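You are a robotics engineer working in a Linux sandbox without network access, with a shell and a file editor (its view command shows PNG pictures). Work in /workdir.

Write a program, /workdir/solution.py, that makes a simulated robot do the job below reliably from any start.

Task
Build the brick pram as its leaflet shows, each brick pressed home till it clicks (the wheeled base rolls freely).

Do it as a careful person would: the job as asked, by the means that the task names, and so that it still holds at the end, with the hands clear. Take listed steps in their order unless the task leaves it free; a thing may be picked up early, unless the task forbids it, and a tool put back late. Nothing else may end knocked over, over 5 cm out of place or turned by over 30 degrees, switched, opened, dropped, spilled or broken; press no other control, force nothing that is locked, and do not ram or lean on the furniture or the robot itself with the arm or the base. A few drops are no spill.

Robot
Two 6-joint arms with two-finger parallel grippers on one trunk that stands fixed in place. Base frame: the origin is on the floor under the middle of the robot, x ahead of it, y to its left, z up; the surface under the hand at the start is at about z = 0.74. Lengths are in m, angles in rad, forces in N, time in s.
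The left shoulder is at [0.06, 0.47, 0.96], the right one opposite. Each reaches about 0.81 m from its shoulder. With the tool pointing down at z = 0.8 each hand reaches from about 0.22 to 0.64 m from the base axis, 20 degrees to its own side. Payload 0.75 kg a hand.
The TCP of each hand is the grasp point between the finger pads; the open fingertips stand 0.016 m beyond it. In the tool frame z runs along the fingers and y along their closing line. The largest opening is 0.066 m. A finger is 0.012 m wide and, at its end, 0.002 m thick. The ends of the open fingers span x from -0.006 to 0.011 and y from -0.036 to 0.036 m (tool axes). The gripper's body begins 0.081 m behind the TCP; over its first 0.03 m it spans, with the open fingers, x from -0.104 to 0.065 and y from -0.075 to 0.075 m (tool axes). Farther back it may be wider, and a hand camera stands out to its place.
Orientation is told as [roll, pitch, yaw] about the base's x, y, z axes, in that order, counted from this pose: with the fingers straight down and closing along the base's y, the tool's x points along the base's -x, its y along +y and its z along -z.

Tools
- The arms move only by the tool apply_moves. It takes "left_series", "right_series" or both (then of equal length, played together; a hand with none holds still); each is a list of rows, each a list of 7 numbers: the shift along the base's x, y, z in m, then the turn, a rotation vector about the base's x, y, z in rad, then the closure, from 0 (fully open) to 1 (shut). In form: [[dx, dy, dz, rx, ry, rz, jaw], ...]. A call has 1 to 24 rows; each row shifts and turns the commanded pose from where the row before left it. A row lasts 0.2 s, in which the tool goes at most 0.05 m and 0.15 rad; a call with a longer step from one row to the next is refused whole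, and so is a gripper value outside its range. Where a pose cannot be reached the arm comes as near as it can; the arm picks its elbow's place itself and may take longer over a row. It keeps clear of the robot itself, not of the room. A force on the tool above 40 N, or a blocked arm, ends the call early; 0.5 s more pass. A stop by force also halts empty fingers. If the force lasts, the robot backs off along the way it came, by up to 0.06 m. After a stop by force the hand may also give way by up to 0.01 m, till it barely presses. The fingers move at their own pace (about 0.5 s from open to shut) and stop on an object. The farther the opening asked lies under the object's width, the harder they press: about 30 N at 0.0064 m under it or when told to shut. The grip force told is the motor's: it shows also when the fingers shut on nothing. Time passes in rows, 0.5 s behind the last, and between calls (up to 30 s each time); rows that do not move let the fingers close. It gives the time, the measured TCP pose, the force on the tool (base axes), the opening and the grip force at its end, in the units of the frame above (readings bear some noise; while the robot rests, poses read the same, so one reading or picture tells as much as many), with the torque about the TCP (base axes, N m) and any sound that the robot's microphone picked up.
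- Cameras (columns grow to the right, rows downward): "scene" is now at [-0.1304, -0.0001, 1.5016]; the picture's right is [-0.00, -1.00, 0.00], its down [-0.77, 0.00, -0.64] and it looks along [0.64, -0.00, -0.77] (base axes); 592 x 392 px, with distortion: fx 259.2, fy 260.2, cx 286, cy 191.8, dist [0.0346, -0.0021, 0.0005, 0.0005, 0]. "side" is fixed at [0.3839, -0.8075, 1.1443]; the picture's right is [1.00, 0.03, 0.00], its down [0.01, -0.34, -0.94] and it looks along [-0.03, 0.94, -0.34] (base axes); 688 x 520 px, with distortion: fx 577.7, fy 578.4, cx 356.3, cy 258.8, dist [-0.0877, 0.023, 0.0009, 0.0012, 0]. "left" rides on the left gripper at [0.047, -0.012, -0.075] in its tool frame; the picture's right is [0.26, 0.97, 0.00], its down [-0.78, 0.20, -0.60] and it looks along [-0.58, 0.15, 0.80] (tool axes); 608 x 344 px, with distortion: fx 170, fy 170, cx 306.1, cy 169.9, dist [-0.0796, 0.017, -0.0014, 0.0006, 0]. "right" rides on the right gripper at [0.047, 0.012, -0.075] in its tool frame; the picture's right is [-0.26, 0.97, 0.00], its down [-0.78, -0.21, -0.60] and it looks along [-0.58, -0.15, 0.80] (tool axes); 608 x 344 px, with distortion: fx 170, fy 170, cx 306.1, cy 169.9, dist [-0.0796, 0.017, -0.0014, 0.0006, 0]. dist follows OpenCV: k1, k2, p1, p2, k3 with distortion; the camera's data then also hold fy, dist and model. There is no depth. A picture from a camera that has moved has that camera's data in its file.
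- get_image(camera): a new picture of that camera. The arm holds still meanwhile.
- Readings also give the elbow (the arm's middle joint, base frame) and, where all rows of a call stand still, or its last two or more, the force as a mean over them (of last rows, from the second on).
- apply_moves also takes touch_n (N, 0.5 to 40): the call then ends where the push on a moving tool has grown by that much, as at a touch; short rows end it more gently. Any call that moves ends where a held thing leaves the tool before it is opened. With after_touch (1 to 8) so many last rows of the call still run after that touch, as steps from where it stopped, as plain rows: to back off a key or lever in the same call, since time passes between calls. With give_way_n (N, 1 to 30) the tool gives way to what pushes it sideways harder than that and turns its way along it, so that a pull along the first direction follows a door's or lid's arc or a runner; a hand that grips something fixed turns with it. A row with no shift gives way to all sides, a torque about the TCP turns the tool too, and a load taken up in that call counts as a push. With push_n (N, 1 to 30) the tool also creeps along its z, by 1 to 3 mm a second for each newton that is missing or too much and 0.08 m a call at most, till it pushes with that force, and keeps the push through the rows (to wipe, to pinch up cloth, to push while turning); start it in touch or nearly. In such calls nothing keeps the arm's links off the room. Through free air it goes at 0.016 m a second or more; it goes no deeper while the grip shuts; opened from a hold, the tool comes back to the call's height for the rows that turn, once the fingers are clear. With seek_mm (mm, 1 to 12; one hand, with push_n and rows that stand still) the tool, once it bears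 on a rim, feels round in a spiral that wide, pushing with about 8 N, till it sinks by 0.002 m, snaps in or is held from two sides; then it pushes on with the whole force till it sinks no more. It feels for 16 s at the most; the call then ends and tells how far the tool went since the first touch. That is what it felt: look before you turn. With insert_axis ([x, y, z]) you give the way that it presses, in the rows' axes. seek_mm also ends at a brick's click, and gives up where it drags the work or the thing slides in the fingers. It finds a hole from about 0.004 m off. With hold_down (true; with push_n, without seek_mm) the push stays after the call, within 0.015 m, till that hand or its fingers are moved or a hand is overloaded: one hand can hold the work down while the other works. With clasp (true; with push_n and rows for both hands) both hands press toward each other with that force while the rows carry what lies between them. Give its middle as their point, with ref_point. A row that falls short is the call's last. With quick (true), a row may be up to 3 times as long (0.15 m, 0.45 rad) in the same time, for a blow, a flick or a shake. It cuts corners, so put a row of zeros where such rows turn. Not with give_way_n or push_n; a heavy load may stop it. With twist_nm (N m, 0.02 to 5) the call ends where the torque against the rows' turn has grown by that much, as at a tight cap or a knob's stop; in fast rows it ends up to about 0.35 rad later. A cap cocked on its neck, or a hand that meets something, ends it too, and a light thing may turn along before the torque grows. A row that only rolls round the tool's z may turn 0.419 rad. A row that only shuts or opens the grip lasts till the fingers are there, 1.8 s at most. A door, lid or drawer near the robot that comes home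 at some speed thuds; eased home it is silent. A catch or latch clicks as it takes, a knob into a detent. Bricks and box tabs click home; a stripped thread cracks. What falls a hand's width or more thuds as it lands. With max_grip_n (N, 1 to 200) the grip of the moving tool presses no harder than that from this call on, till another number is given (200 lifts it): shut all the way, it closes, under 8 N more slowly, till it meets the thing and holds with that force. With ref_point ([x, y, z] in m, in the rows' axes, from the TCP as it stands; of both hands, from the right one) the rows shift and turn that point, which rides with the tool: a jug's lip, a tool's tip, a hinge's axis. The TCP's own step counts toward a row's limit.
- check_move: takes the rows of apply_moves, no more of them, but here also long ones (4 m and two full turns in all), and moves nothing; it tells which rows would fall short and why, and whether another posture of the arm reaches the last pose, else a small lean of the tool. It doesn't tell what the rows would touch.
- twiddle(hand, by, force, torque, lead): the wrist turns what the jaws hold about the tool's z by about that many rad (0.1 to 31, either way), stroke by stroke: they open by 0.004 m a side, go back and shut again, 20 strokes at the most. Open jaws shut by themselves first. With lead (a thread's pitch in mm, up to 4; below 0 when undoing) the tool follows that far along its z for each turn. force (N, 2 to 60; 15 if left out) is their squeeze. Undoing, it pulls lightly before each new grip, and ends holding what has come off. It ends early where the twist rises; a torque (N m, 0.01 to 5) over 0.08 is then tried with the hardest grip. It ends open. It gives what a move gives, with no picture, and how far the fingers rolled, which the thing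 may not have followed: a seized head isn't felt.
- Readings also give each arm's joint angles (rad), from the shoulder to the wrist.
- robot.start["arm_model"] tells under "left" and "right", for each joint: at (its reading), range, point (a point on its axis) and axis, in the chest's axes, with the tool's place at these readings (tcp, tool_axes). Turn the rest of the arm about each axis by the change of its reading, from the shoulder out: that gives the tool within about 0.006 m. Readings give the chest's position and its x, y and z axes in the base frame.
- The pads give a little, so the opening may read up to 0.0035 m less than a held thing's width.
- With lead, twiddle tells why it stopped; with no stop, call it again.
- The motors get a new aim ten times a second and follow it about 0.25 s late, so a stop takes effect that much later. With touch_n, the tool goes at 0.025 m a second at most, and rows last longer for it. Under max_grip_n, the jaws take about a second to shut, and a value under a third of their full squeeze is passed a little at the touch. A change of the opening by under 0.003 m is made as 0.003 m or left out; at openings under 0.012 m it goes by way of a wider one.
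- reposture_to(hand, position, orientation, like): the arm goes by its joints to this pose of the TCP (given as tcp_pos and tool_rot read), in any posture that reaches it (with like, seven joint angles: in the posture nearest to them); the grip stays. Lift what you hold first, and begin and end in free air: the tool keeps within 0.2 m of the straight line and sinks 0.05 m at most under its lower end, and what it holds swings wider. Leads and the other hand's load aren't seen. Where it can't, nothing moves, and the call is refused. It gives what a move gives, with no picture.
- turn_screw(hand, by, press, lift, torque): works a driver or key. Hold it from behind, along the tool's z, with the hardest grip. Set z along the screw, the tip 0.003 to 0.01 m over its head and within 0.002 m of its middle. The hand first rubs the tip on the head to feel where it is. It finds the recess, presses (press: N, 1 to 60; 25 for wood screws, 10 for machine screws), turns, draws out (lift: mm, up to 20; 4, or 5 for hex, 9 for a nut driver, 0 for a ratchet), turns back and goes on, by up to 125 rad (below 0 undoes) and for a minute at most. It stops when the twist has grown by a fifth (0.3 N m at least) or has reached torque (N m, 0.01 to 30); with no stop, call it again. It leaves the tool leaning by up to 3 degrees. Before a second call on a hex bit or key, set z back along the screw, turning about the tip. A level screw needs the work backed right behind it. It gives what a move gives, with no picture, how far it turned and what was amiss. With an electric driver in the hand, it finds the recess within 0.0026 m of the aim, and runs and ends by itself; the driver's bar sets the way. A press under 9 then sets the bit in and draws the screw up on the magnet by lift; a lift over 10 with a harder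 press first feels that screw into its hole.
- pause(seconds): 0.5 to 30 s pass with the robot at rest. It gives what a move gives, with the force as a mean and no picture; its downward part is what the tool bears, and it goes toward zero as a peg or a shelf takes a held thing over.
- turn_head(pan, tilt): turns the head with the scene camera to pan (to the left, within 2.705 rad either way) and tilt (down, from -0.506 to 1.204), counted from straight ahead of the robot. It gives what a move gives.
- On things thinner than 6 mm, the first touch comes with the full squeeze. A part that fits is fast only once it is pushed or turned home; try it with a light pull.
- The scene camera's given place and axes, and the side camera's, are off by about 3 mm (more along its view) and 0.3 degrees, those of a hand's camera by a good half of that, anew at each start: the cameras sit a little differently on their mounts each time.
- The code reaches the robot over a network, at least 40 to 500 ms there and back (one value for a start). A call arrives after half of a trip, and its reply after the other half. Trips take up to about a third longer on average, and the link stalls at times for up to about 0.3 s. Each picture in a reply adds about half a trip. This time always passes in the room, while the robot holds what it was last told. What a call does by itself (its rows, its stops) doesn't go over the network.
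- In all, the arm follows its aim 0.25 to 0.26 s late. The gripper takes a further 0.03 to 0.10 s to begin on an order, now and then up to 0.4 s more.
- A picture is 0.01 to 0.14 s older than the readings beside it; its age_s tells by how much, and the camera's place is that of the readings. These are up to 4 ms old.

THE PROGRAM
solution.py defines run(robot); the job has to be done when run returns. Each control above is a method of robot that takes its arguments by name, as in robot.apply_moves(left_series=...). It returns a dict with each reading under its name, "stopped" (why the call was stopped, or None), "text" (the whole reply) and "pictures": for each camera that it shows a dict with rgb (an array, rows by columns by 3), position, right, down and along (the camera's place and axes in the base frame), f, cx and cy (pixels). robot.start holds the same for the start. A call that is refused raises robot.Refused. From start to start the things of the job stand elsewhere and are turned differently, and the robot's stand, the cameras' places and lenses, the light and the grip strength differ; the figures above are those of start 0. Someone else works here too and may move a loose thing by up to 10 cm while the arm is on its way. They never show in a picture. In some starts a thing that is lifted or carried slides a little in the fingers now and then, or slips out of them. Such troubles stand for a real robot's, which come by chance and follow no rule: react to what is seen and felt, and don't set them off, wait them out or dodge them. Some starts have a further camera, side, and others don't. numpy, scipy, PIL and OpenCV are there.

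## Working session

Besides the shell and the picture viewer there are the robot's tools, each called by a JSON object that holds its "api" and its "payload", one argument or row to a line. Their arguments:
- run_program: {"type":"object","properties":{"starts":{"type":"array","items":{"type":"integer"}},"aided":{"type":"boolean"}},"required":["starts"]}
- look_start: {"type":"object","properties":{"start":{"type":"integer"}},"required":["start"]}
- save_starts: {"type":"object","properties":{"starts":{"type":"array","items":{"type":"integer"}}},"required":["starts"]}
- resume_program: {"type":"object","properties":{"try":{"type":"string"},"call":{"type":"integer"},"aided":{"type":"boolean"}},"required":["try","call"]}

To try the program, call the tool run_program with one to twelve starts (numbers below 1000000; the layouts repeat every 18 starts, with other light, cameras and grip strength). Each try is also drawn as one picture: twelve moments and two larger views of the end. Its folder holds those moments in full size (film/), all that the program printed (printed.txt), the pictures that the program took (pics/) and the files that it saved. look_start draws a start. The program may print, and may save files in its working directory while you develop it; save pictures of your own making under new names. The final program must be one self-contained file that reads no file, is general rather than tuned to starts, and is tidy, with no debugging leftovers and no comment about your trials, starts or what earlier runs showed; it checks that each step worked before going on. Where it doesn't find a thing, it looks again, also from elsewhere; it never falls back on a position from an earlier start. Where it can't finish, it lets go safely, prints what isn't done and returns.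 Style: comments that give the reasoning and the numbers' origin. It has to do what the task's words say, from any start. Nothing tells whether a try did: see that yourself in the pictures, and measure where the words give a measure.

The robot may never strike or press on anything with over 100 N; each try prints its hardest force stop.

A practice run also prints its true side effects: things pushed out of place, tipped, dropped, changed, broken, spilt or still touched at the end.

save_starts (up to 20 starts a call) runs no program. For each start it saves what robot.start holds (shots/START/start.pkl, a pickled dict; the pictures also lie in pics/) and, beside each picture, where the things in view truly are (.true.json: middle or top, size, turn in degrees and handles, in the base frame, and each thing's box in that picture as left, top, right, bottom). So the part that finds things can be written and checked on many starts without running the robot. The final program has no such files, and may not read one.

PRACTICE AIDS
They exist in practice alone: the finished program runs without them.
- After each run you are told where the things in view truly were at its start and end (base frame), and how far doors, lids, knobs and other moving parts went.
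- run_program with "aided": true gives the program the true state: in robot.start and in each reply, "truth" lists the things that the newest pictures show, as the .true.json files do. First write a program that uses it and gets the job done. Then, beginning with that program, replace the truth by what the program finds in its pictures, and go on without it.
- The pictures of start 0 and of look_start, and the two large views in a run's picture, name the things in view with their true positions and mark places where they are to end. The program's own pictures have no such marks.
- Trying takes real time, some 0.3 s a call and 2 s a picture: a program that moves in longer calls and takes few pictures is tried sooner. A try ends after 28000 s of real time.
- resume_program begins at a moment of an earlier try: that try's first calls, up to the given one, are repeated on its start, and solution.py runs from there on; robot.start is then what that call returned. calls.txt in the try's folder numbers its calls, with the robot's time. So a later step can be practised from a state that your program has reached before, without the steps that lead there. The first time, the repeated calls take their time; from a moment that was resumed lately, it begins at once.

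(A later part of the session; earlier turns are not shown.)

```bash
cd /workdir; cat src/c_vision.py src/d_survey.py
```

```text
# ---------------------------------------------------------------------------------------------
# Pictures: colours give a thing's place to some millimetres, edges to a tenth of one.
# ---------------------------------------------------------------------------------------------

def sample(image, pixels):
    flat = pixels.reshape(-1, pixels.shape[-2], 2).astype(np.float32)
    values = cv2.remap(image, flat[..., 0], flat[..., 1], cv2.INTER_LINEAR,
                       borderMode=cv2.BORDER_REPLICATE)
    return values.reshape(*pixels.shape[:-1], -1)


def fill_hull(canvas, pixels, value):
    hull = cv2.convexHull(np.rint(np.clip(pixels, -2000, 2000) * 16).astype(np.int32))
    cv2.fillConvexPoly(canvas, hull, value, shift=4)


def grown(mask, pixels):
    disc = cv2.getStructuringElement(cv2.MORPH_ELLIPSE, (2 * pixels + 1, 2 * pixels + 1))
    return cv2.dilate(mask, disc)


class View:
    """A picture with its camera.  blind is 1 on the pixels that are to be left out; screens are
    the things (shape, pose, margin) that may stand before what is looked for."""

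    def __init__(self, picture):
        self.image = np.asarray(picture["rgb"], np.float32)
        self.size = np.array(self.image.shape[1::-1])
        u, _, v = np.linalg.svd(np.array([picture[k] for k in ("right", "down", "along")]).T)
        self.pose = pose(u @ v, picture["position"])
        self.focal = np.array([picture["f"], picture.get("fy", picture["f"])])
        self.centre = np.array([picture["cx"], picture["cy"]])
        self.distortion = np.array(picture.get("dist", [0] * 5), float)
        self.blind = np.zeros(self.image.shape[:2], np.float32)
        self.smooth = cv2.GaussianBlur(self.image, (0, 0), 0.6)
        self.gradient = [cv2.Sobel(self.smooth, cv2.CV_32F, i, 1 - i) / 8 for i in (1, 0)]
        self.colours, self.screens = {}, []

    def project(self, T, points):
        """The pixels of points that are given in the frame T."""
        seen = apply(inverse(self.pose) @ T, points)
        x, y = np.moveaxis(seen[..., :2] / np.maximum(seen[..., 2:], MM), -1, 0)
        k1, k2, p1, p2, k3 = self.distortion
        r = np.minimum(x * x + y * y, 6.0)      # the lens model holds only inside the picture
        gain = 1 + r * (k1 + r * (k2 + r * k3))
        return np.stack([x * gain + 2 * p1 * x * y + p2 * (r + 2 * x * x),
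                         y * gain + 2 * p2 * x * y + p1 * (r + 2 * y * y)], -1) \
            * self.focal + self.centre

    def on_level(self, pixel, z):
        """The point at the height z that a pixel shows."""
        matrix = pose(np.diag([*self.focal, 1]))[:3, :3]
        matrix[:2, 2] = self.centre
        ray = cv2.undistortPoints(np.array([[pixel]], float), matrix, self.distortion)[0, 0]
        ray = self.pose[:3, :3] @ np.r_[ray, 1]
        return self.pose[:3, 3] + ray * (z - self.pose[2, 3]) / min(ray[2], -0.05)

    def silhouette(self, shape, T):
        mask = np.zeros_like(self.blind)
        for _, corners in shape.patches:
            fill_hull(mask, self.project(T, corners), 1)
        return mask

    def board_colour(self):
        """The colour of the birch board, or None if too little of it is in view."""
        red, green, blue = np.moveaxis(self.smooth + 1, 2, 0)
        birch = ((red > 1.06 * green) & (red < 1.42 * green) & (blue > 0.56 * green)
                 & (blue < 0.86 * green) & (green > 80) & (self.blind == 0))
        if birch.sum() < 1500:
            return None
        pixels = self.smooth[birch]
        unclipped = pixels[pixels[:, 0] <= max(245, np.percentile(pixels[:, 0], 10))]
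        return np.median(unclipped / unclipped[:, 1:2], axis=0) * np.median(pixels[:, 1])

    def sort_colours(self, board):
        """Tells for each pixel, from 0 to 1, how much it is of each colour.  Ratios to the
        board's colour cancel light and colour cast.  On that scale grey lies at red -0.16, blue
        0.27, and each limit lies where a blurred border is half brick and half board."""
        logs = np.log((self.smooth + 10) / (board + 10)).astype(np.float32)
        red, blue, light = logs[..., 0] - logs[..., 1], logs[..., 2] - logs[..., 1], logs.mean(2)
        from_grey, green = np.hypot(red + 0.16, blue - 0.27), -red - blue
        self.colours = {
            "blue": ramp(blue, 0.33, 0.5) * ramp(red, 0.05, -0.08),
            "red": ramp(red, 0.17, 0.43) * ramp(blue, 0.45, 0.35) * ramp(blue, -0.3, -0.15),
            "pink": ramp(red, 0.04, 0.14) * ramp(red, 0.6, 0.45) * ramp(blue, 0.16, 0.3)
            * ramp(light, -0.6, -0.35),
            "yellow": ramp(blue, -0.15, -0.35) * ramp(red, 0.5, 0.35),
            "white": ramp(from_grey, 0.19, 0.11) * ramp(green, 0, -0.06) * ramp(light, -0.5, -0.25),
            "dark": ramp(-light - from_grey, 0.1, 0.35) * ramp(from_grey, 0.55, 0.42)
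            * ramp(green, 0.12, 0.06),
            "board": ramp(np.hypot(red, blue), 0.2, 0.14) * ramp(light, -0.6, -0.4),
            "table": ramp(green, 0.04, 0.08) * ramp(red, -0.12, -0.18) * ramp(light, -0.8, -0.6),
        }


Sighting = namedtuple("Sighting", "pose score fill")


def spot(view, shape, T, yaws, radius):
    """Slides and turns the shape's coloured silhouette over the picture, up to radius from T
    and at T's height.  score: the pixels that fit less those that don't, and less the same colour
    all round it, so that a wide area of that colour scores 0; fill: the score per pixel."""
    middle = apply(T, shape.corners().mean(0))
    pixel = view.project(np.eye(4), middle)
    scale = view.focal[0] / np.linalg.norm(middle - view.pose[:3, 3])
    slide, margin = int(np.ceil(radius * scale)), int(np.ceil(4 * MM * scale))
    half = int(min(np.abs(view.project(T, shape.corners()) - pixel).max() * 1.4, 200)) + margin + 3
    size, corner = 2 * half + 1, np.rint(pixel).astype(int) - half
    window = np.float32([[1, 0, slide - corner[0]], [0, 1, slide - corner[1]]])
    names = list(dict.fromkeys(colour for colour, _ in shape.patches))
    *layers, seen = [cv2.warpAffine(layer * (1 - view.blind), window, (size + 2 * slide,) * 2)
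                     for layer in [view.colours[name] for name in names] + [1]]
    best = None
    for yaw in yaws:
        turned = pose(p=middle) @ pose(turn(Z * yaw)) @ pose(p=-middle) @ T
        eye = apply(inverse(turned), view.pose[:3, 3])
        canvas = np.zeros((3 * size, 3 * size), np.uint8)       # drawn finer, for soft borders
        for colour, corners in sorted(shape.patches,
                                      key=lambda patch: -np.linalg.norm(patch[1].mean(0) - eye)):
            fill_hull(canvas, 3 * (view.project(turned, corners) - corner) + 1,
                      1 + names.index(colour))
        masks = [cv2.resize(np.float32(canvas == 1 + i), (size, size),
                            interpolation=cv2.INTER_AREA) for i in range(len(names))]
        whole = sum(masks)
        ring = grown(whole, margin + 1) - grown(whole, 1)
        masks[0] = masks[0] - 0.5 * ring * masks[0].sum() / max(ring.sum(), 1)
        scores = sum(cv2.matchTemplate(layer, kernel, cv2.TM_CCORR) for layer, kernel
                     in zip(layers + [seen], [2 * mask for mask in masks] + [-whole]))
        _, score, _, (u, v) = cv2.minMaxLoc(scores)
        if best is None or score > best.score:
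            area = max((seen[v:v + size, u:u + size] * whole).sum(), 0.2 * whole.sum(), 1)
            shift = view.on_level(pixel + (u - slide, v - slide), middle[2]) \
                - view.on_level(pixel, middle[2])
            best = Sighting(moved(turned, shift), score, score / area)
    return best


class Outline:
    """The visible edges of a shape at the pose T, two pixels apart, and how they move with T."""

    def __init__(self, view, shape, T):
        eye = apply(inverse(T), view.pose[:3, 3])
        points, tangents, stretches, sorts = shape.edges(
            eye, 2 * np.linalg.norm(eye) / view.focal[0])
        pixels = view.project(T, points)
        free = ((pixels > 3) & (pixels < view.size - 4)).all(1) \
            & (sample(view.blind, pixels)[:, 0] < 0.1)
        for screen, at, margin in view.screens:
            free &= ~screen.hides(apply(inverse(at), view.pose[:3, 3]),
                                  apply(inverse(at) @ T, points), margin)
        along = view.project(T, points + 0.1 * MM * tangents) - pixels
        along /= np.linalg.norm(along, axis=1)[:, None] + 1e-12
        # The two edges of a face that is seen nearly edge-on would both cling to one step in the
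        # picture and hold the pose there, so both are left out.
        lines = np.flatnonzero(sorts == LINE)
        i, j = lines[KDTree(pixels[lines]).query_pairs(2.8, output_type="ndarray")].T
        crowded = (np.abs((along[i] * along[j]).sum(1)) > 0.9) \
            & (np.linalg.norm(np.cross(points[i] - points[j], tangents[i]), axis=1) > 2 * MM)
        free[i[crowded]] = free[j[crowded]] = False
        if free.sum() < 20:
            raise Setback("too little of it is in view")
        points, self.pixels, self.sorts = points[free], pixels[free], sorts[free]
        self.stretches = np.unique(stretches[free], return_inverse=True)[1]
        self.tangents = along[free]
        self.normals = self.tangents[:, ::-1] * (-1, 1)
        self.motion = np.stack([view.project(nudged(T, 1e-5 * change), points) - self.pixels
                                for change in np.eye(6)], 2) / 1e-5
        self.motion_across = np.einsum("ni,nik->nk", self.normals, self.motion)
        members = np.float32(self.stretches == np.arange(self.stretches.max() + 1)[:, None])
        self.counts = members.sum(1)
        self.mean = members / self.counts[:, None]      # averages over each stretch
        self.stretch_sorts = np.rint(self.mean @ self.sorts)

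    def contrast(self, view, chosen, shifts):
        """The step in colour across the chosen stretches, at each of the shifts of their
        points.  The mean over a stretch keeps faint edges and loses the grain."""
        points = chosen[self.stretches]
        at = self.pixels[points, None] + (shifts if shifts.ndim == 2 else shifts[points])
        steps = sum(sample(view.gradient[i], at) * self.normals[points, i, None, None]
                    for i in (0, 1))
        means = self.mean[chosen][:, points] @ steps.reshape(len(steps), -1)
        return np.linalg.norm(means.reshape(len(means), -1, 3), axis=2)


def search(view, shape, T, guess, sigma, reach=14):
    """The pose, up to reach pixels from T, at which the edges have most contrast.  Random poses
    are scored on tables of contrast that are blurred less and less, and the best are varied."""
    outline = Outline(view, shape, T)
    sides = np.isin(outline.stretch_sorts, (LINE, CURVE))
    holes = outline.stretch_sorts == STUD_HOLE
    if not sides.any():
        raise Setback("none of its sides is in view")
    steps = np.arange(-reach, reach + 0.1, 0.5)
    contrast = outline.contrast(view, sides, steps[:, None] * outline.normals[:, None])
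    contrast = np.maximum(0, contrast - 0.8 * gaussian_filter1d(contrast, 4, mode="nearest"))
    side_table = contrast / (contrast + 2.5) * outline.counts[sides, None]
    side_motion = outline.mean[sides] @ outline.motion_across
    if holes.any():
        grid = np.stack(np.meshgrid(steps[::2], steps[::2]), -1)
        contrast = outline.contrast(view, holes, grid.reshape(-1, 2))
        hole_table = (contrast / (contrast + 10) * outline.counts[holes, None]).reshape(
            -1, *grid.shape[:2])
        hole_motion = np.einsum("gn,nik->gik", outline.mean[holes], outline.motion)
    expected = offset(T, guess)
    stiffness = (side_motion.T * outline.counts[sides]) @ side_motion / outline.counts[sides].sum()
    random = np.random.default_rng(0)
    changes = expected + random.normal(size=(6000, 6)) * sigma
    for blur, keep in ((2, 150), (1.6, 100), (1.3, 60), (1, 40), (0.8, 20), (0.6, 10), (0.4, 3)):
        table = gaussian_filter1d(side_table, 2 * blur)
        i = np.clip(np.rint((changes @ side_motion.T + reach) * 2), 0, 4 * reach).astype(int)
        scores = table[np.arange(len(table)), i].sum(1)
        scores -= (((changes - expected) / sigma) ** 2).sum(1)
        if holes.any():
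            table = gaussian_filter1d(gaussian_filter1d(hole_table, blur, 1), blur, 2)
            i = np.rint(np.einsum("dk,gik->dgi", changes, hole_motion) + reach)
            i = np.clip(i, 0, 2 * reach).astype(int)
            scores += table[np.arange(len(table)), i[..., 1], i[..., 0]].sum(1)
        best = changes[np.argsort(-scores)[:keep]]
        scatter = np.linalg.cholesky(np.linalg.inv(stiffness / (0.45 * blur) ** 2
                                                   + np.diag(4 / sigma ** 2)))
        changes = np.vstack([best, best[random.integers(keep, size=2000)]
                             + random.normal(size=(2000, 6)) @ scatter.T])
    return nudged(T, best[0])


def refine(view, shape, T, guess, sigma):
    """Pulls the edges onto the nearest steps in colour, to a fraction of a pixel.  Bright areas
    spread a little into dark ones; that bleed is fitted too, or it would falsify the distance."""
    prior, bleed = np.diag(1 / np.r_[sigma, 1] ** 2), 0.0
    for reach in (2.5, 1.5, 1.5):
        outline = Outline(view, shape, T)
        steps = np.arange(-reach - 1.5, reach + 1.6, 0.5)
        across = outline.pixels[:, None] + steps[:, None] * outline.normals[:, None]
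        profile = sum(sample(view.image, across + i * outline.tangents[:, None])
                      for i in (-1, 0, 1)) / 3
        rise = (profile[:, 3:] + profile[:, 2:-1] - profile[:, 1:-2] - profile[:, :-3]) / 2
        slope, sign = np.linalg.norm(rise, axis=2), np.tanh(rise[:, 1:-1].sum(2) / 20)
        before, here, after = slope[:, :-2], slope[:, 1:-1], slope[:, 2:]
        peaks = (steps[1:-4] + steps[4:-1]) / 2 \
            + 0.25 * (before - after) / np.minimum(before - 2 * here + after, -1e-6)
        strength = ((here >= before) & (here > after)) * here ** 2 / (here ** 2 + 12 ** 2)
        trust = np.array([0.4, 1, 1, 0.3])[outline.sorts]
        change = np.zeros(6)
        for width in reach * np.array([0.6, 0.45, 0.33, 0.33]):
            miss = (peaks - bleed * sign - (outline.motion_across @ change)[:, None]) / width
            weights = strength * np.exp(-0.5 * np.minimum(miss ** 2, 50))
            total = weights.sum(1) + 1e-9
            motion = np.c_[outline.motion_across, (weights * sign).sum(1) / total]
            weighted = motion.T * np.minimum(total, 1) * trust / max(1, 2 * width) ** 2
            *change, bleed = np.linalg.solve(
                weighted @ motion + prior,
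                weighted @ ((weights * peaks).sum(1) / total) + prior @ np.r_[offset(T, guess), 0])
        T = nudged(T, change)
    return T


def support(view, shape, T):
    """For each point on the shape's sides and stud holes, from 0 to 1, whether the picture has
    an edge there.  On a true edge the contrast is about three times that beside it."""
    outline = Outline(view, shape, T)
    steps = np.arange(-3, 3.1, 0.5)
    contrast = outline.contrast(view, outline.counts > 0, steps[:, None] * outline.normals[:, None])
    on = contrast[:, np.abs(steps) < 0.6].max(1)
    beside = contrast[:, np.abs(steps) > 1.4].mean(1)
    clear = np.array([2.1, 2.1, 2.6, 1.7])[outline.stretch_sorts.astype(int)]
    found = ramp(on / (beside + 1) / clear, 0.55, 1)
    return found[outline.stretches[outline.sorts != STUD_RIM]]


def locate(view, shape, guess, sigma):
    T = search(view, shape, guess, guess, sigma)
    if sigma[0] > 2.5 * MM:     # after a long step the edges' motion has to be reckoned anew
        T = search(view, shape, T, guess, sigma)
    return refine(view, shape, T, guess, sigma)


# ---------------------------------------------------------------------------------------------
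# The table as the scene camera sees it
# ---------------------------------------------------------------------------------------------

TABLE_Z = 0.74                  # as the task gives it
BOARD_Z = TABLE_Z + 9 * MM      # the board on which the set is laid out
# The part of the table that the arms reach, beyond the robot's own platform (x from, x to, y).
REACH_NEAR, REACH_FAR, REACH_WIDE = 0.19, 0.74, 0.70
PLATFORM_Z = 0.85
CLEAR_Z = BOARD_Z + 0.16        # with its TCP this high a hand passes over the finished pram


class Item:
    """A loose brick.  inspected: a hand camera has seen which one it is and how it lies.
    riding: it lies on the pram."""

    def __init__(self, kind, T, inspected=False, riding=False):
        self.kind, self.pose, self.inspected, self.riding = kind, T, inspected, riding
        self.shape = SHAPES[kind]

    def middle(self):
        return apply(self.pose, Z * self.kind.height / 2)

    def upright(self):
        return self.pose[2, 2] > 0.9


class Table:
    def __init__(self):
        self.board = None               # its corners (x, y)
        self.built = []                 # the slots that are filled
        self.pram = pram_shape([])
        self.pram_pose = None
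        self.items = []
        self.doubtful = None            # a slot whose brick may have been left on the pram
        self.rider = None               # that brick's pose on the pram, if it lies there loose
        self.phantoms = []              # items that a hand camera did not find

    def inside_board(self, point):
        """The point's distance from the board's edge; below 0 beside the board."""
        return cv2.pointPolygonTest(self.board, (float(point[0]), float(point[1])), True)

    def level(self, point):
        return BOARD_Z if self.inside_board(point) > 0 else TABLE_Z

    def wheel_margin(self):
        return min(self.inside_board(apply(self.pram_pose, WHEEL_AT * (i, j, 1)))
                   for i in (-1, 1) for j in (-1.2, 1.2))

    def missing(self):
        return [slot for line in LEAFLET for slot in line if slot not in self.built]

    def fill(self, slot):
        print(f"Fitted the {slot}.")
        self.built.append(slot)
        self.pram = pram_shape(self.built)
        self.doubtful, self.phantoms = None, []

    def doubt_last(self):
        """Has the brick that was fitted last looked at again."""
        self.doubtful = self.built.pop() if self.built else None
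        self.pram = pram_shape(self.built)

    def pram_shapes(self):
        """What the pram may look like."""
        return [self.pram] + ([pram_shape(self.built + [self.doubtful])] if self.doubtful else [])

    def survey(self, view):
        self._limit(view, REACH_FAR)
        colour = view.board_colour()
        if colour is None:
            raise Setback("the board is not in view")
        view.sort_colours(colour)
        self._find_board(view)
        self._limit(view, self.board[:, 0].max() + 0.02)    # the leaflet lies behind the board
        top = np.vstack([self._patch(view, "table", 0.15), self._patch(view, "board")])
        view.blind[:] = 1
        fill_hull(view.blind, top, 0)
        self._find_pram(view)
        taken = grown(view.silhouette(self.pram, self.pram_pose), 1) + grown(view.blind, 1)
        view.blind[:] = 0
        for phantom in self.phantoms:
            view.colours[phantom.kind.colour] *= 1 - view.silhouette(phantom.shape, phantom.pose)
        known, self.items = self.items, []
        for colour in ("blue", "red", "pink", "yellow", "white", "dark"):
            if colour == "dark":    # the blurred border of a blue brick is dark grey too
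                taken += sum(grown(view.silhouette(item.shape, item.pose), 2)
                             for item in self.items if item.kind.colour == "blue")
            view.colours[colour] *= taken == 0
            self._find_bricks(view, colour, known)

    def search(self, view):
        """Adds the bricks of the next one's colour that a hand camera sees near the board."""
        colour, known, self.items = self.missing()[0].kind.colour, self.items, []
        view.blind = np.maximum(view.blind, grown(view.silhouette(self.pram, self.pram_pose), 8))
        view.colours[colour] *= 1 - view.blind
        self._find_bricks(view, colour, known)
        found = [item for item in self.items if self.inside_board(item.middle()) > -0.1]
        self.items = found + [old for old in known if old.kind.colour != colour or all(
            np.linalg.norm(old.middle() - item.middle()) > 0.025 for item in found)]

    @staticmethod
    def _limit(view, far):
        corners = [(x, y * REACH_WIDE, TABLE_Z) for x in (REACH_NEAR, far) for y in (-1, 0, 1)]
        view.blind[:] = 1
        fill_hull(view.blind, view.project(np.eye(4), np.array(corners)), 0)

    @staticmethod
    def _patch(view, colour, share=1):
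        """The border of a colour's largest patch, and of those with this share of its size."""
        mask = np.uint8(view.colours[colour] * (1 - view.blind) > 0.5)
        mask = cv2.morphologyEx(mask, cv2.MORPH_OPEN, np.ones((3, 3), np.uint8))
        _, labels = cv2.connectedComponents(grown(mask, 2))
        sizes = np.bincount(labels[mask > 0], minlength=1)
        if sizes.max() < 1000:
            raise Setback(f"the {colour} is not in view")
        large = np.isin(labels, np.flatnonzero(sizes >= share * sizes.max()))
        return cv2.convexHull(cv2.findNonZero(mask * large))[:, 0]

    def _find_board(self, view):
        border = self._patch(view, "board")
        points = np.float32([view.on_level(pixel, BOARD_Z)[:2] for pixel in border])
        self.board = cv2.boxPoints(cv2.minAreaRect(points))

    def _find_pram(self, view):
        if self.pram_pose is None:
            self.pram_pose = pose(p=(*self.board.mean(0), BOARD_Z + DECK_HEIGHT))
        # The bare base looks the same from both ends; its end next to the robot gets the hood.
        widest, sightings = 180 if len(self.built) > 3 else 80, []
        for shape in self.pram_shapes():
            sighting = Sighting(self.pram_pose, 0, 0)
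            for yaws, radius in (([0], 0.3), (range(-widest, widest + 1, 10), 0.03),
                                 (range(-6, 7, 2), 0.01)):
                sighting = spot(view, shape, sighting.pose, np.array(yaws) * DEG, radius)
            sightings.append(sighting)
        best = max(sightings, key=lambda sighting: sighting.score)
        if best.fill < (0 if self.doubtful else 0.3):
            raise Setback("the pram is not in view")
        self.pram_pose = best.pose

    def _patch_fits(self, view, pixel, kinds):
        """How well each kind of brick explains the patch round a pixel."""
        fits = {}
        for kind in dict.fromkeys(kinds):
            point = view.on_level(pixel, BOARD_Z + BRICK / 2)
            point = view.on_level(pixel, self.level(point) + kind.height / 2)
            sighting = Sighting(pose(p=point - Z * kind.height / 2), 0, 0)
            span = 360 // len(symmetries(kind))
            for yaws, radius in ((range(0, span, 15), 0.02), (range(-9, 10, 3), 0.004)):
                sighting = spot(view, SHAPES[kind], sighting.pose, np.array(yaws) * DEG, radius)
            fits[kind] = sighting
        return fits

    def _find_bricks(self, view, colour, known):
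        """Peels a colour's patches off the picture, the largest first, and then deals the
        missing bricks out to them so that they fit best on the whole."""
        kinds = [slot.kind for slot in self.missing() if slot.kind.colour == colour]
        places = []
        for _ in range(len(kinds) + 6 if kinds else 0):
            patches = np.uint8(cv2.blur(view.colours[colour], (3, 3)) > 0.4)
            count, labels, stats, _ = cv2.connectedComponentsWithStats(patches)
            if count < 2:
                break
            patch = labels == 1 + stats[1:, cv2.CC_STAT_AREA].argmax()
            fits = self._patch_fits(view, np.argwhere(patch).mean(0)[::-1], kinds)
            kind = max(fits, key=lambda kind: fits[kind].score)
            covered = grown(view.silhouette(SHAPES[kind], fits[kind].pose), 2)
            if fits[kind].fill > -0.3 and covered[patch].any():
                places.append(fits)
            else:
                covered = grown(np.float32(patch), 1)
            view.colours[colour] *= 1 - covered
        choices = [[Item(kind, fits[kind].pose) for kind in kinds] for fits in places]
        scores = np.array([[fits[kind].score for kind in kinds] for fits in places])
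        # What a hand camera saw from close by holds as long as the brick stays in its place.
        for old, i, j in itertools.product(known, range(len(places)), range(len(kinds))):
            if (old.inspected and old.kind == kinds[j]
                    and np.linalg.norm((old.middle() - choices[i][j].middle())[:2]) < 9 * MM):
                choices[i][j], scores[i, j] = old, 1000
        if places:
            pairs = zip(*linear_sum_assignment(scores, maximize=True))
            self.items += [choices[i][j] for i, j in pairs]
```

```bash
cd /workdir; cat src/e_arm.py src/f_hand.py
```

```text
# ---------------------------------------------------------------------------------------------
# The arms.  Each joint is a spring with friction: it stays put while its aim is within a band
# round it, and trails the aim by the band's edge when it moves.  So the program thinks in joint
# angles, adds the edge for each joint's direction, and moves as few joints as it can.  Even so
# each move ends half a millimetre off, by chance, and fine steps have to be repeated.
# ---------------------------------------------------------------------------------------------

JOINTS = [0, 1, 3, 4, 5, 6]     # the readings list a third joint, which these arms don't have
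WAIST, SHOULDER, ELBOW = range(3)       # the shoulder's angle rises as the hand goes down
# Measured on the arms, for waist, shoulder, elbow, forearm, wrist and roll: aim less angle while
# the angle rises and while it falls, what each metre of reach adds to that at the shoulder, the
# scatter of a small step, and the stiffness in N m / rad.
TRAIL = np.array([[3.1, 10, 0.5, 3.1, 4.8, 4.0], [-3.0, -14, -14.3, -3.0, -4.3, -3.1]]) * 1e-3
SAG = np.outer([-27.9, -65.5], np.eye(6)[SHOULDER]) * 1e-3
SCATTER = np.array([1, 2.2, 3, 2, 2.3, 2.2]) * 1e-3
STIFFNESS = np.array([250, 255, 250, 110, 110, 110])
WRIST_TO_TCP = 0.2
JOINT_SETS = np.array(list(itertools.product((False, True), repeat=6))[1:])


class Kinematics:
    def __init__(self, start, side):
        model, chest = start["arm_model"][side], np.array(start["chest position"])
        self.zero, self.limits, self.points, axes = (
            np.array(model[key])[JOINTS] for key in ("at", "range", "point", "axis"))
        self.points += chest
        self.axes = axes / np.linalg.norm(axes, axis=1)[:, None]
        u, _, v = np.linalg.svd(np.array(model["tool_axes"]).T)
        self.tool = pose(u @ v, model["tcp"] + chest)

    def forward(self, angles):
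        """The tool's pose and its Jacobian."""
        T, axes, points = np.eye(4), [], []
        for axis, point, angle in zip(self.axes, self.points, angles - self.zero):
            axes.append(T[:3, :3] @ axis)
            points.append(apply(T, point))
            R = turn(axis * angle)
            T = T @ pose(R, point - R @ point)
        T = T @ self.tool
        return T, np.vstack([np.cross(axes, T[:3, 3] - points).T, np.transpose(axes)])

    def wrist(self, T):
        """From the shoulder to the wrist, with the tool at T."""
        return T[:3, 3] - WRIST_TO_TCP * T[:3, 2] - self.points[SHOULDER]

    def solve(self, T, near=None):
        """The joint angles for the tool at T, or None."""
        if near is None:
            (x, y, _), (x0, y0, _) = self.wrist(T), self.wrist(self.tool)
            waist = self.zero[0] + self.axes[0, 2] * (np.arctan2(y, x) - np.arctan2(y0, x0))
            near = np.array([waist, 0.2, 1.3, 0, 1.3, 0])   # elbow up, hand down
            here, jacobian = self.forward(near)
            near[5] = rotvec(T[:3, :3] @ here[:3, :3].T) @ jacobian[3:, 5]
        angles = near.copy()
        for _ in range(40):
            here, jacobian = self.forward(angles)
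            miss = np.r_[T[:3, 3] - here[:3, 3], rotvec(T[:3, :3] @ here[:3, :3].T)]
            if np.abs(miss).max() < 1e-6:
                angles[5] = (angles[5] + np.pi) % (2 * np.pi) - np.pi
                inside = (angles > self.limits[:, 0] + 0.06) & (angles < self.limits[:, 1] - 0.06)
                return angles if inside.all() else None
            step = np.linalg.solve(jacobian.T @ jacobian + 1e-6 * np.eye(6), jacobian.T @ miss)
            angles += step * min(1, 0.3 / np.abs(step).max())
        return None


class Arm:
    """An arm's motion.  Its poses are the survey's: the readings, corrected by lean and bias."""

    def __init__(self, robot, side):
        self.robot, self.side = robot, side
        self.kinematics = Kinematics(robot.start, side)
        self.lean, self.bias = np.eye(3), np.zeros(3)
        self.learnt = np.zeros((2, 6))      # what the bands' edges have turned out to differ by
        self.closure, self.parked = 0.0, False
        self.clicks = self.pops = 0         # bricks heard going home and coming loose
        self.idle = [1.0]                   # the shoulder's effort in its last free descents
        self._take(robot.start)
        self.aim = self.angles.copy()

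    def _take(self, reply):
        """The TCP's place is told finely and the angles coarsely, so both are merged."""
        def reading(name):
            return np.array(reply[f"{self.side}_{name}"])

        angles = reading("joint angles")[JOINTS]
        T, jacobian = self.kinematics.forward(angles)
        R = Rotation.from_euler("xyz", reading("tool_rot")).as_matrix() @ TOOL_DOWN
        miss = np.r_[reading("tcp_pos") - T[:3, 3], rotvec(R @ T[:3, :3].T)]
        weighted = jacobian.T * spread(15, 1) ** 2
        self.angles = angles + np.linalg.solve(weighted @ jacobian + np.eye(6), weighted @ miss)
        self.read_pose, self.jacobian = self.kinematics.forward(self.angles)
        self.width, self.force = float(reading("width")), np.linalg.norm(reading("ft_force"))
        # The shoulder motor's torque, as a force at the tool.  It is free of the other joints'
        # friction, which spoils the force that is told.
        self.effort = np.r_[reading("ft_force"), reading("moment")] @ self.jacobian[:, SHOULDER] \
            / self.jacobian[2, SHOULDER]

    def call(self, name, **arguments):
        try:
            reply = getattr(self.robot, name)(**arguments)
        except self.robot.Refused as refusal:
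            raise Setback(f"the robot refused: {refusal}") from None
        self.clicks += "click" in str(reply.get("heard"))
        self.pops += "pop" in str(reply.get("heard"))
        return reply

    @property
    def tool(self):
        return pose(self.lean @ self.read_pose[:3, :3], self.read_pose[:3, 3] + self.bias)

    def as_read(self, T):
        return pose(self.lean.T @ T[:3, :3], T[:3, 3] - self.bias)

    def stretch(self, T):
        return np.linalg.norm(self.kinematics.wrist(self.as_read(T)))

    def solve(self, T, near=None):
        angles = self.kinematics.solve(self.as_read(T), near)
        if angles is None:
            raise Setback(f"the {self.side} arm does not reach there")
        return angles

    def band(self, angles):
        """The bands' edges.  The reach is that of the gripper's middle, 0.1 m behind the TCP."""
        T, jacobian = self.kinematics.forward(angles)
        motion = jacobian[:3, SHOULDER] - 0.1 * np.cross(jacobian[3:, SHOULDER], T[:3, 2])
        return TRAIL - SAG * motion[2]

    def send(self, aims, pace=0.04, rest=0):
        """Takes the commanded pose through the joint aims, by pace a row at most.  Gives why the
        robot stopped it, or None."""
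        rows, T = [], self.kinematics.forward(self.aim)[0]
        for aim in aims:
            goal = self.kinematics.forward(aim)[0]
            shift, rotation = goal[:3, 3] - T[:3, 3], rotvec(goal[:3, :3] @ T[:3, :3].T)
            count = int(max(np.linalg.norm(shift) / pace, np.linalg.norm(rotation) / 0.14)) + 1
            rows += [[*(np.r_[shift, rotation] / count).tolist(), self.closure]] * count
            T = goal
        rows += [[0] * 6 + [self.closure]] * rest
        self.aim, self.parked = aims[-1].copy(), False
        for first in range(0, len(rows), 24):
            reply = self.call("apply_moves", **{f"{self.side}_series": rows[first:first + 24]})
            self._take(reply)
            if reply["stopped"]:
                self.aim = self.angles.copy()   # a stop puts the command where the tool is
                return reply["stopped"]
            if "out of reach" in reply["text"]:
                self.aim = self.slack_aim()     # the command was cut short, somewhere near here
                raise Setback(f"the {self.side} arm could not follow")
        return None

    def move(self, aims, pace):
        stopped = self.send(aims, pace)
        if stopped:
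            raise Setback(f"the {self.side} arm was stopped: {stopped}")

    def follow(self, path, pace=0.04):
        """Takes the joints through the angles of the path.  One that need not move gets its aim
        in the middle of its band, where it does not creep."""
        aims, angles = [], self.angles
        for goal in path:
            edges = self.band(goal) + self.learnt
            aims.append(goal + np.select([goal > angles, goal < angles], edges, edges.mean(0)))
            angles, descent = goal, (goal - angles)[SHOULDER]
        self.move(aims, pace)
        if descent > 0.008:
            self.idle = self.idle[-2:] + [self.effort]

    def step(self, change):
        """A small step of the joints.  A share of what it falls short by goes into the bands'
        edges, both the one that was used and the other, as friction and sag differ from start to
        start and from posture to posture."""
        goal = self.angles + change
        self.follow([goal], pace=0.012)
        shares = np.array([[0.2, 0.1], [0.1, 0.2]])[:, (change < 0).astype(int)] * (change != 0)
        self.learnt += shares * np.clip(goal - self.angles, -0.008, 0.008)
        self.learnt = np.clip(self.learnt, -0.012, 0.012)

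    def urge(self, joint, amount):
        """Moves one joint's aim on, slowly, whether or not the joint can follow."""
        self.move([self.aim + amount * np.eye(6)[joint]], pace=0.001)

    def travel(self, *goals, pace=0.04):
        """Goes straight from goal to goal.  The hand turns on the way as the joints would turn
        it, so the roll never runs into its stop."""
        path, angles = [], self.angles
        for goal in goals:
            end = self.solve(goal)
            here, there = (self.kinematics.forward(a)[0][:3, 3] for a in (angles, end))
            count = int(max(np.linalg.norm(there - here) / 0.04,
                            np.abs(end - angles).max() / 0.25)) + 1
            for t in np.arange(1, count) / count:
                between = angles + t * (end - angles)
                T = pose(self.kinematics.forward(between)[0][:3, :3], here + t * (there - here))
                straight = self.kinematics.solve(T, between)
                path.append(between if straight is None else straight)
            path.append(end)
            angles = end
        self.follow(path, pace)

    def rise(self, height):
        """Goes straight up, or as nearly so as the arm's length allows."""
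        inward = -unit(self.kinematics.wrist(self.read_pose) * (1, 1, 0))
        for share in (0, 0.1, 0.3, 0.6):
            goal = moved(self.tool, (Z + share * inward) * height)
            if self.stretch(goal) < 0.597:
                break
        self.travel(goal, pace=0.02)

    def open_to(self, opening):
        self.closure = float(np.clip(1 - opening / FULL_OPENING, 0, 1))
        self.send([self.aim], rest=3)

    def edges(self):
        return self.band(self.angles) + self.learnt

    def bear(self, load):
        """Urges the shoulder down till its motor feels a touch, 2.5 N being three times its
        noise, and then on to that load.  A load is reckoned from the shoulder's spring; light
        ones truly press about twice as hard.  The touch also shows where the band's edge is."""
        per_load = -self.jacobian[2, SHOULDER] / STIFFNESS[SHOULDER]
        for _ in range(14):
            height = self.read_pose[2, 3]
            self.urge(SHOULDER, 0.002)
            felt = self.effort - np.median(self.idle)
            if felt > 2.5 and height - self.read_pose[2, 3] < 0.4 * MM:
                borne = felt / 3
                self.learnt[0, SHOULDER] += (self.aim - self.angles - self.edges()[0])[SHOULDER] \
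                    - borne * per_load
                if load > borne + 0.3:
                    self.urge(SHOULDER, (load - borne) * per_load)
                return

    def slack_aim(self, shoulder_edge=None):
        """The aim that leaves the joints at ease, with the shoulder's at an edge of its band if
        it is about to move."""
        aim = self.angles + self.edges().mean(0)
        if shoulder_edge is not None:
            aim[SHOULDER] = (self.angles + self.edges()[shoulder_edge])[SHOULDER]
        return aim

    def push(self, start, force, pace=0.003):
        """Presses down along the line through the read pose start.  Each joint's aim is moved by
        just what the force bends it, so that the tool does not wander sideways."""
        miss = np.r_[(start[:3, 3] - self.read_pose[:3, 3]) * (1, 1, 0),
                     rotvec(start[:3, :3] @ self.read_pose[:3, :3].T)]
        aim = self.slack_aim(0) + np.linalg.solve(self.jacobian, miss) \
            - self.jacobian[2] * force / STIFFNESS
        return self.send([aim], pace, rest=3)       # a click is heard only during a call

    def ease(self):
        """Stops pressing, without moving or pulling."""
        self.send([self.slack_aim()], pace=0.012)

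    def park(self):
        """Straight ahead of its shoulder and high up, the arm hides nothing from the scene
        camera.  reposture_to also sets the command outright, so small errors don't add up."""
        goal = pose(TOOL_DOWN, self.kinematics.points[SHOULDER] + (0.3, 0, 0.1))
        angles = self.kinematics.solve(goal)
        if self.tool[2, 3] < CLEAR_Z:
            self.rise(CLEAR_Z - self.tool[2, 3])
        self.travel(pose(self.lean @ goal[:3, :3], goal[:3, 3] + self.bias))
        self._take(self.call("reposture_to", hand=self.side, position=goal[:3, 3].tolist(),
                             orientation=[0, 0, 0], like=np.insert(angles, 2, 0).tolist()))
        self.aim, self.parked, self.learnt = angles, True, self.learnt / 2


# ---------------------------------------------------------------------------------------------
# A hand with its camera
# ---------------------------------------------------------------------------------------------

# The left camera's place and axes (right, down, along) in the tool's frame, as the task gives
# them; the right one is its mirror image.
LEFT_MOUNT = pose(np.array([[0.2559, -0.7756, -0.5770], [0.9667, 0.2052, 0.1529],
                            [-0.0002, -0.5969, 0.8023]]), (0.0471, -0.0125, -0.076))
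RIGHT_MOUNT = np.diag([1, -1, 1, 1]) @ LEFT_MOUNT @ np.diag([-1, 1, 1, 1])


class Hand(Arm):
    def __init__(self, robot, side):
        super().__init__(robot, side)
        self.nominal_mount = self.mount = LEFT_MOUNT if side == "left" else RIGHT_MOUNT
        self.mount_errors = []
        self.board_colour = None
        self.held = None        # the pose of the thing in the fingers, in the tool's frame
        self.docked = False     # that thing is on the pram's studs and may cling to them

    def look(self):
        view = View(self.call("get_image", camera=self.side)["pictures"][self.side])
        if self.width > 0.064 and self.held is None and len(self.mount_errors) < 7:
            self._calibrate(view)
        view.pose = self.tool @ self.mount
        for side in (-1, 1):
            wedge = np.vstack([finger_section(self.width, side, h) for h in (0, 62 * MM)])
            for corners in (wedge, finger_knuckle(self.width, side)):
                fill_hull(view.blind, view.project(self.tool, corners), 1)
        view.blind = grown(view.blind, 3)
        colour = view.board_colour()
        self.board_colour = self.board_colour if colour is None else colour
        if self.board_colour is None:
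            raise Setback(f"the {self.side} camera does not see the board")
        view.sort_colours(self.board_colour)
        return view

    def _calibrate(self, view):
        """The camera sits some millimetres off its given place.  The open fingertips show by how
        much; the median keeps out a picture with something dark behind them."""
        view.pose = self.nominal_mount
        tool = locate(view, finger_outline(self.width), np.eye(4), spread(2.6 * MM, 0.2 * DEG))
        self.mount_errors.append(offset(np.eye(4), tool))
        self.mount = inverse(nudged(np.eye(4), np.median(self.mount_errors, axis=0))) \
            @ self.nominal_mount

    def register(self, seen, expected, level=True, axes=(1, 1, 1)):
        """Corrects the arm's readings by a thing that was seen elsewhere than expected, and
        gives the thing's pose after that.  The hand truly leans by up to 6 degrees, so a thing
        that is known to lie level tells where down is.  The readings' place is good to a
        centimetre or so; what is left over is the thing's own."""
        R = turn(np.cross(seen[:3, :3] @ expected[2, :3], Z) * level)
        if np.linalg.norm(rotvec(R @ self.lean)) > 11 * DEG:
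            raise Setback("it does not lie level")
        tool = pose(R, seen[:3, 3] - R @ seen[:3, 3]) @ self.tool
        self.lean = R @ self.lean
        bias = tool[:3, 3] - self.read_pose[:3, 3]
        self.bias = np.clip(bias + (expected[:3, 3] - seen[:3, 3]) * axes, -0.025, 0.025)
        return pose(R @ seen[:3, :3], seen[:3, 3] + self.bias - bias)

    def response(self, goal, carried):
        """How the frame carried (given in the tool's) moves with each joint, in goal's axes."""
        arm = self.tool[:3, :3] @ carried[:3, 3]
        shift = self.jacobian[:3] + np.cross(self.jacobian[3:].T, arm).T
        return np.vstack([goal[:3, :3].T @ shift, goal[:3, :3].T @ self.jacobian[3:]])

    def miss(self, goal, carried, drop=0.0):
        """By how much the frame carried would miss goal after sinking by drop.  Only the
        shoulder moves for that, which follows an arc; the arm's give at the touch takes back
        about half of the arc's way sideways."""
        miss, response = offset(goal, self.tool @ carried), self.response(goal, carried)
        if drop:
            arc = np.eye(6)
            arc[:2, 2] = -0.5 * response[:2, SHOULDER] / response[2, SHOULDER]
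            miss, response = arc @ miss - np.r_[Z * drop, 0, 0, 0], arc @ response
        return miss, response

    def trim(self, miss, response, tolerance):
        """One step against the miss, with the set of joints that promises to leave least of it:
        each joint that moves adds its own scatter."""
        miss, response = miss / tolerance, response / tolerance[:, None]
        best, least = None, np.inf
        for joints in JOINT_SETS:
            change = np.zeros(6)
            change[joints] = -np.linalg.lstsq(response[:, joints], miss, rcond=None)[0]
            left = np.sum((miss + response @ change) ** 2) \
                + 0.5 * np.sum((response * SCATTER)[:, joints] ** 2)
            if left < least:
                best, least = change, left
        self.step(best)

    def line_up(self, sight, drop, tolerance, pictures):
        """Trims till the miss is within the tolerance by the readings, and then checks by a new
        picture, with a third more for its noise.  sight(again) gives the goal and the frame
        carried, from a new picture if again."""
        for count in range(pictures + 1):
            goal, carried = sight(count > 0)
            if (np.abs(self.miss(goal, carried, drop)[0]) < 1.33 * tolerance).all():
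                return True
            for _ in range(4 if count < pictures else 0):
                self.trim(*self.miss(goal, carried, drop), tolerance)
                if (np.abs(self.miss(goal, carried, drop)[0]) < tolerance).all():
                    break
        return False

    def sink(self, goal, carried, depth, swing=0.0):
        """Lowers the frame carried along goal's z with the shoulder alone.  The other joints are
        put at ease, so that they don't give way when it touches.  The waist turns by swing, most
        of it beforehand."""
        start, end = self.slack_aim(), self.slack_aim(0)
        end[SHOULDER] -= depth / self.response(goal, carried)[2, SHOULDER]
        if swing:
            turned = (self.angles + self.edges()[int(swing < 0)])[WAIST]
            start[WAIST], end[WAIST] = turned + 0.7 * swing, turned + swing
        self.move([start, end] if swing else [end], pace=0.004)
```

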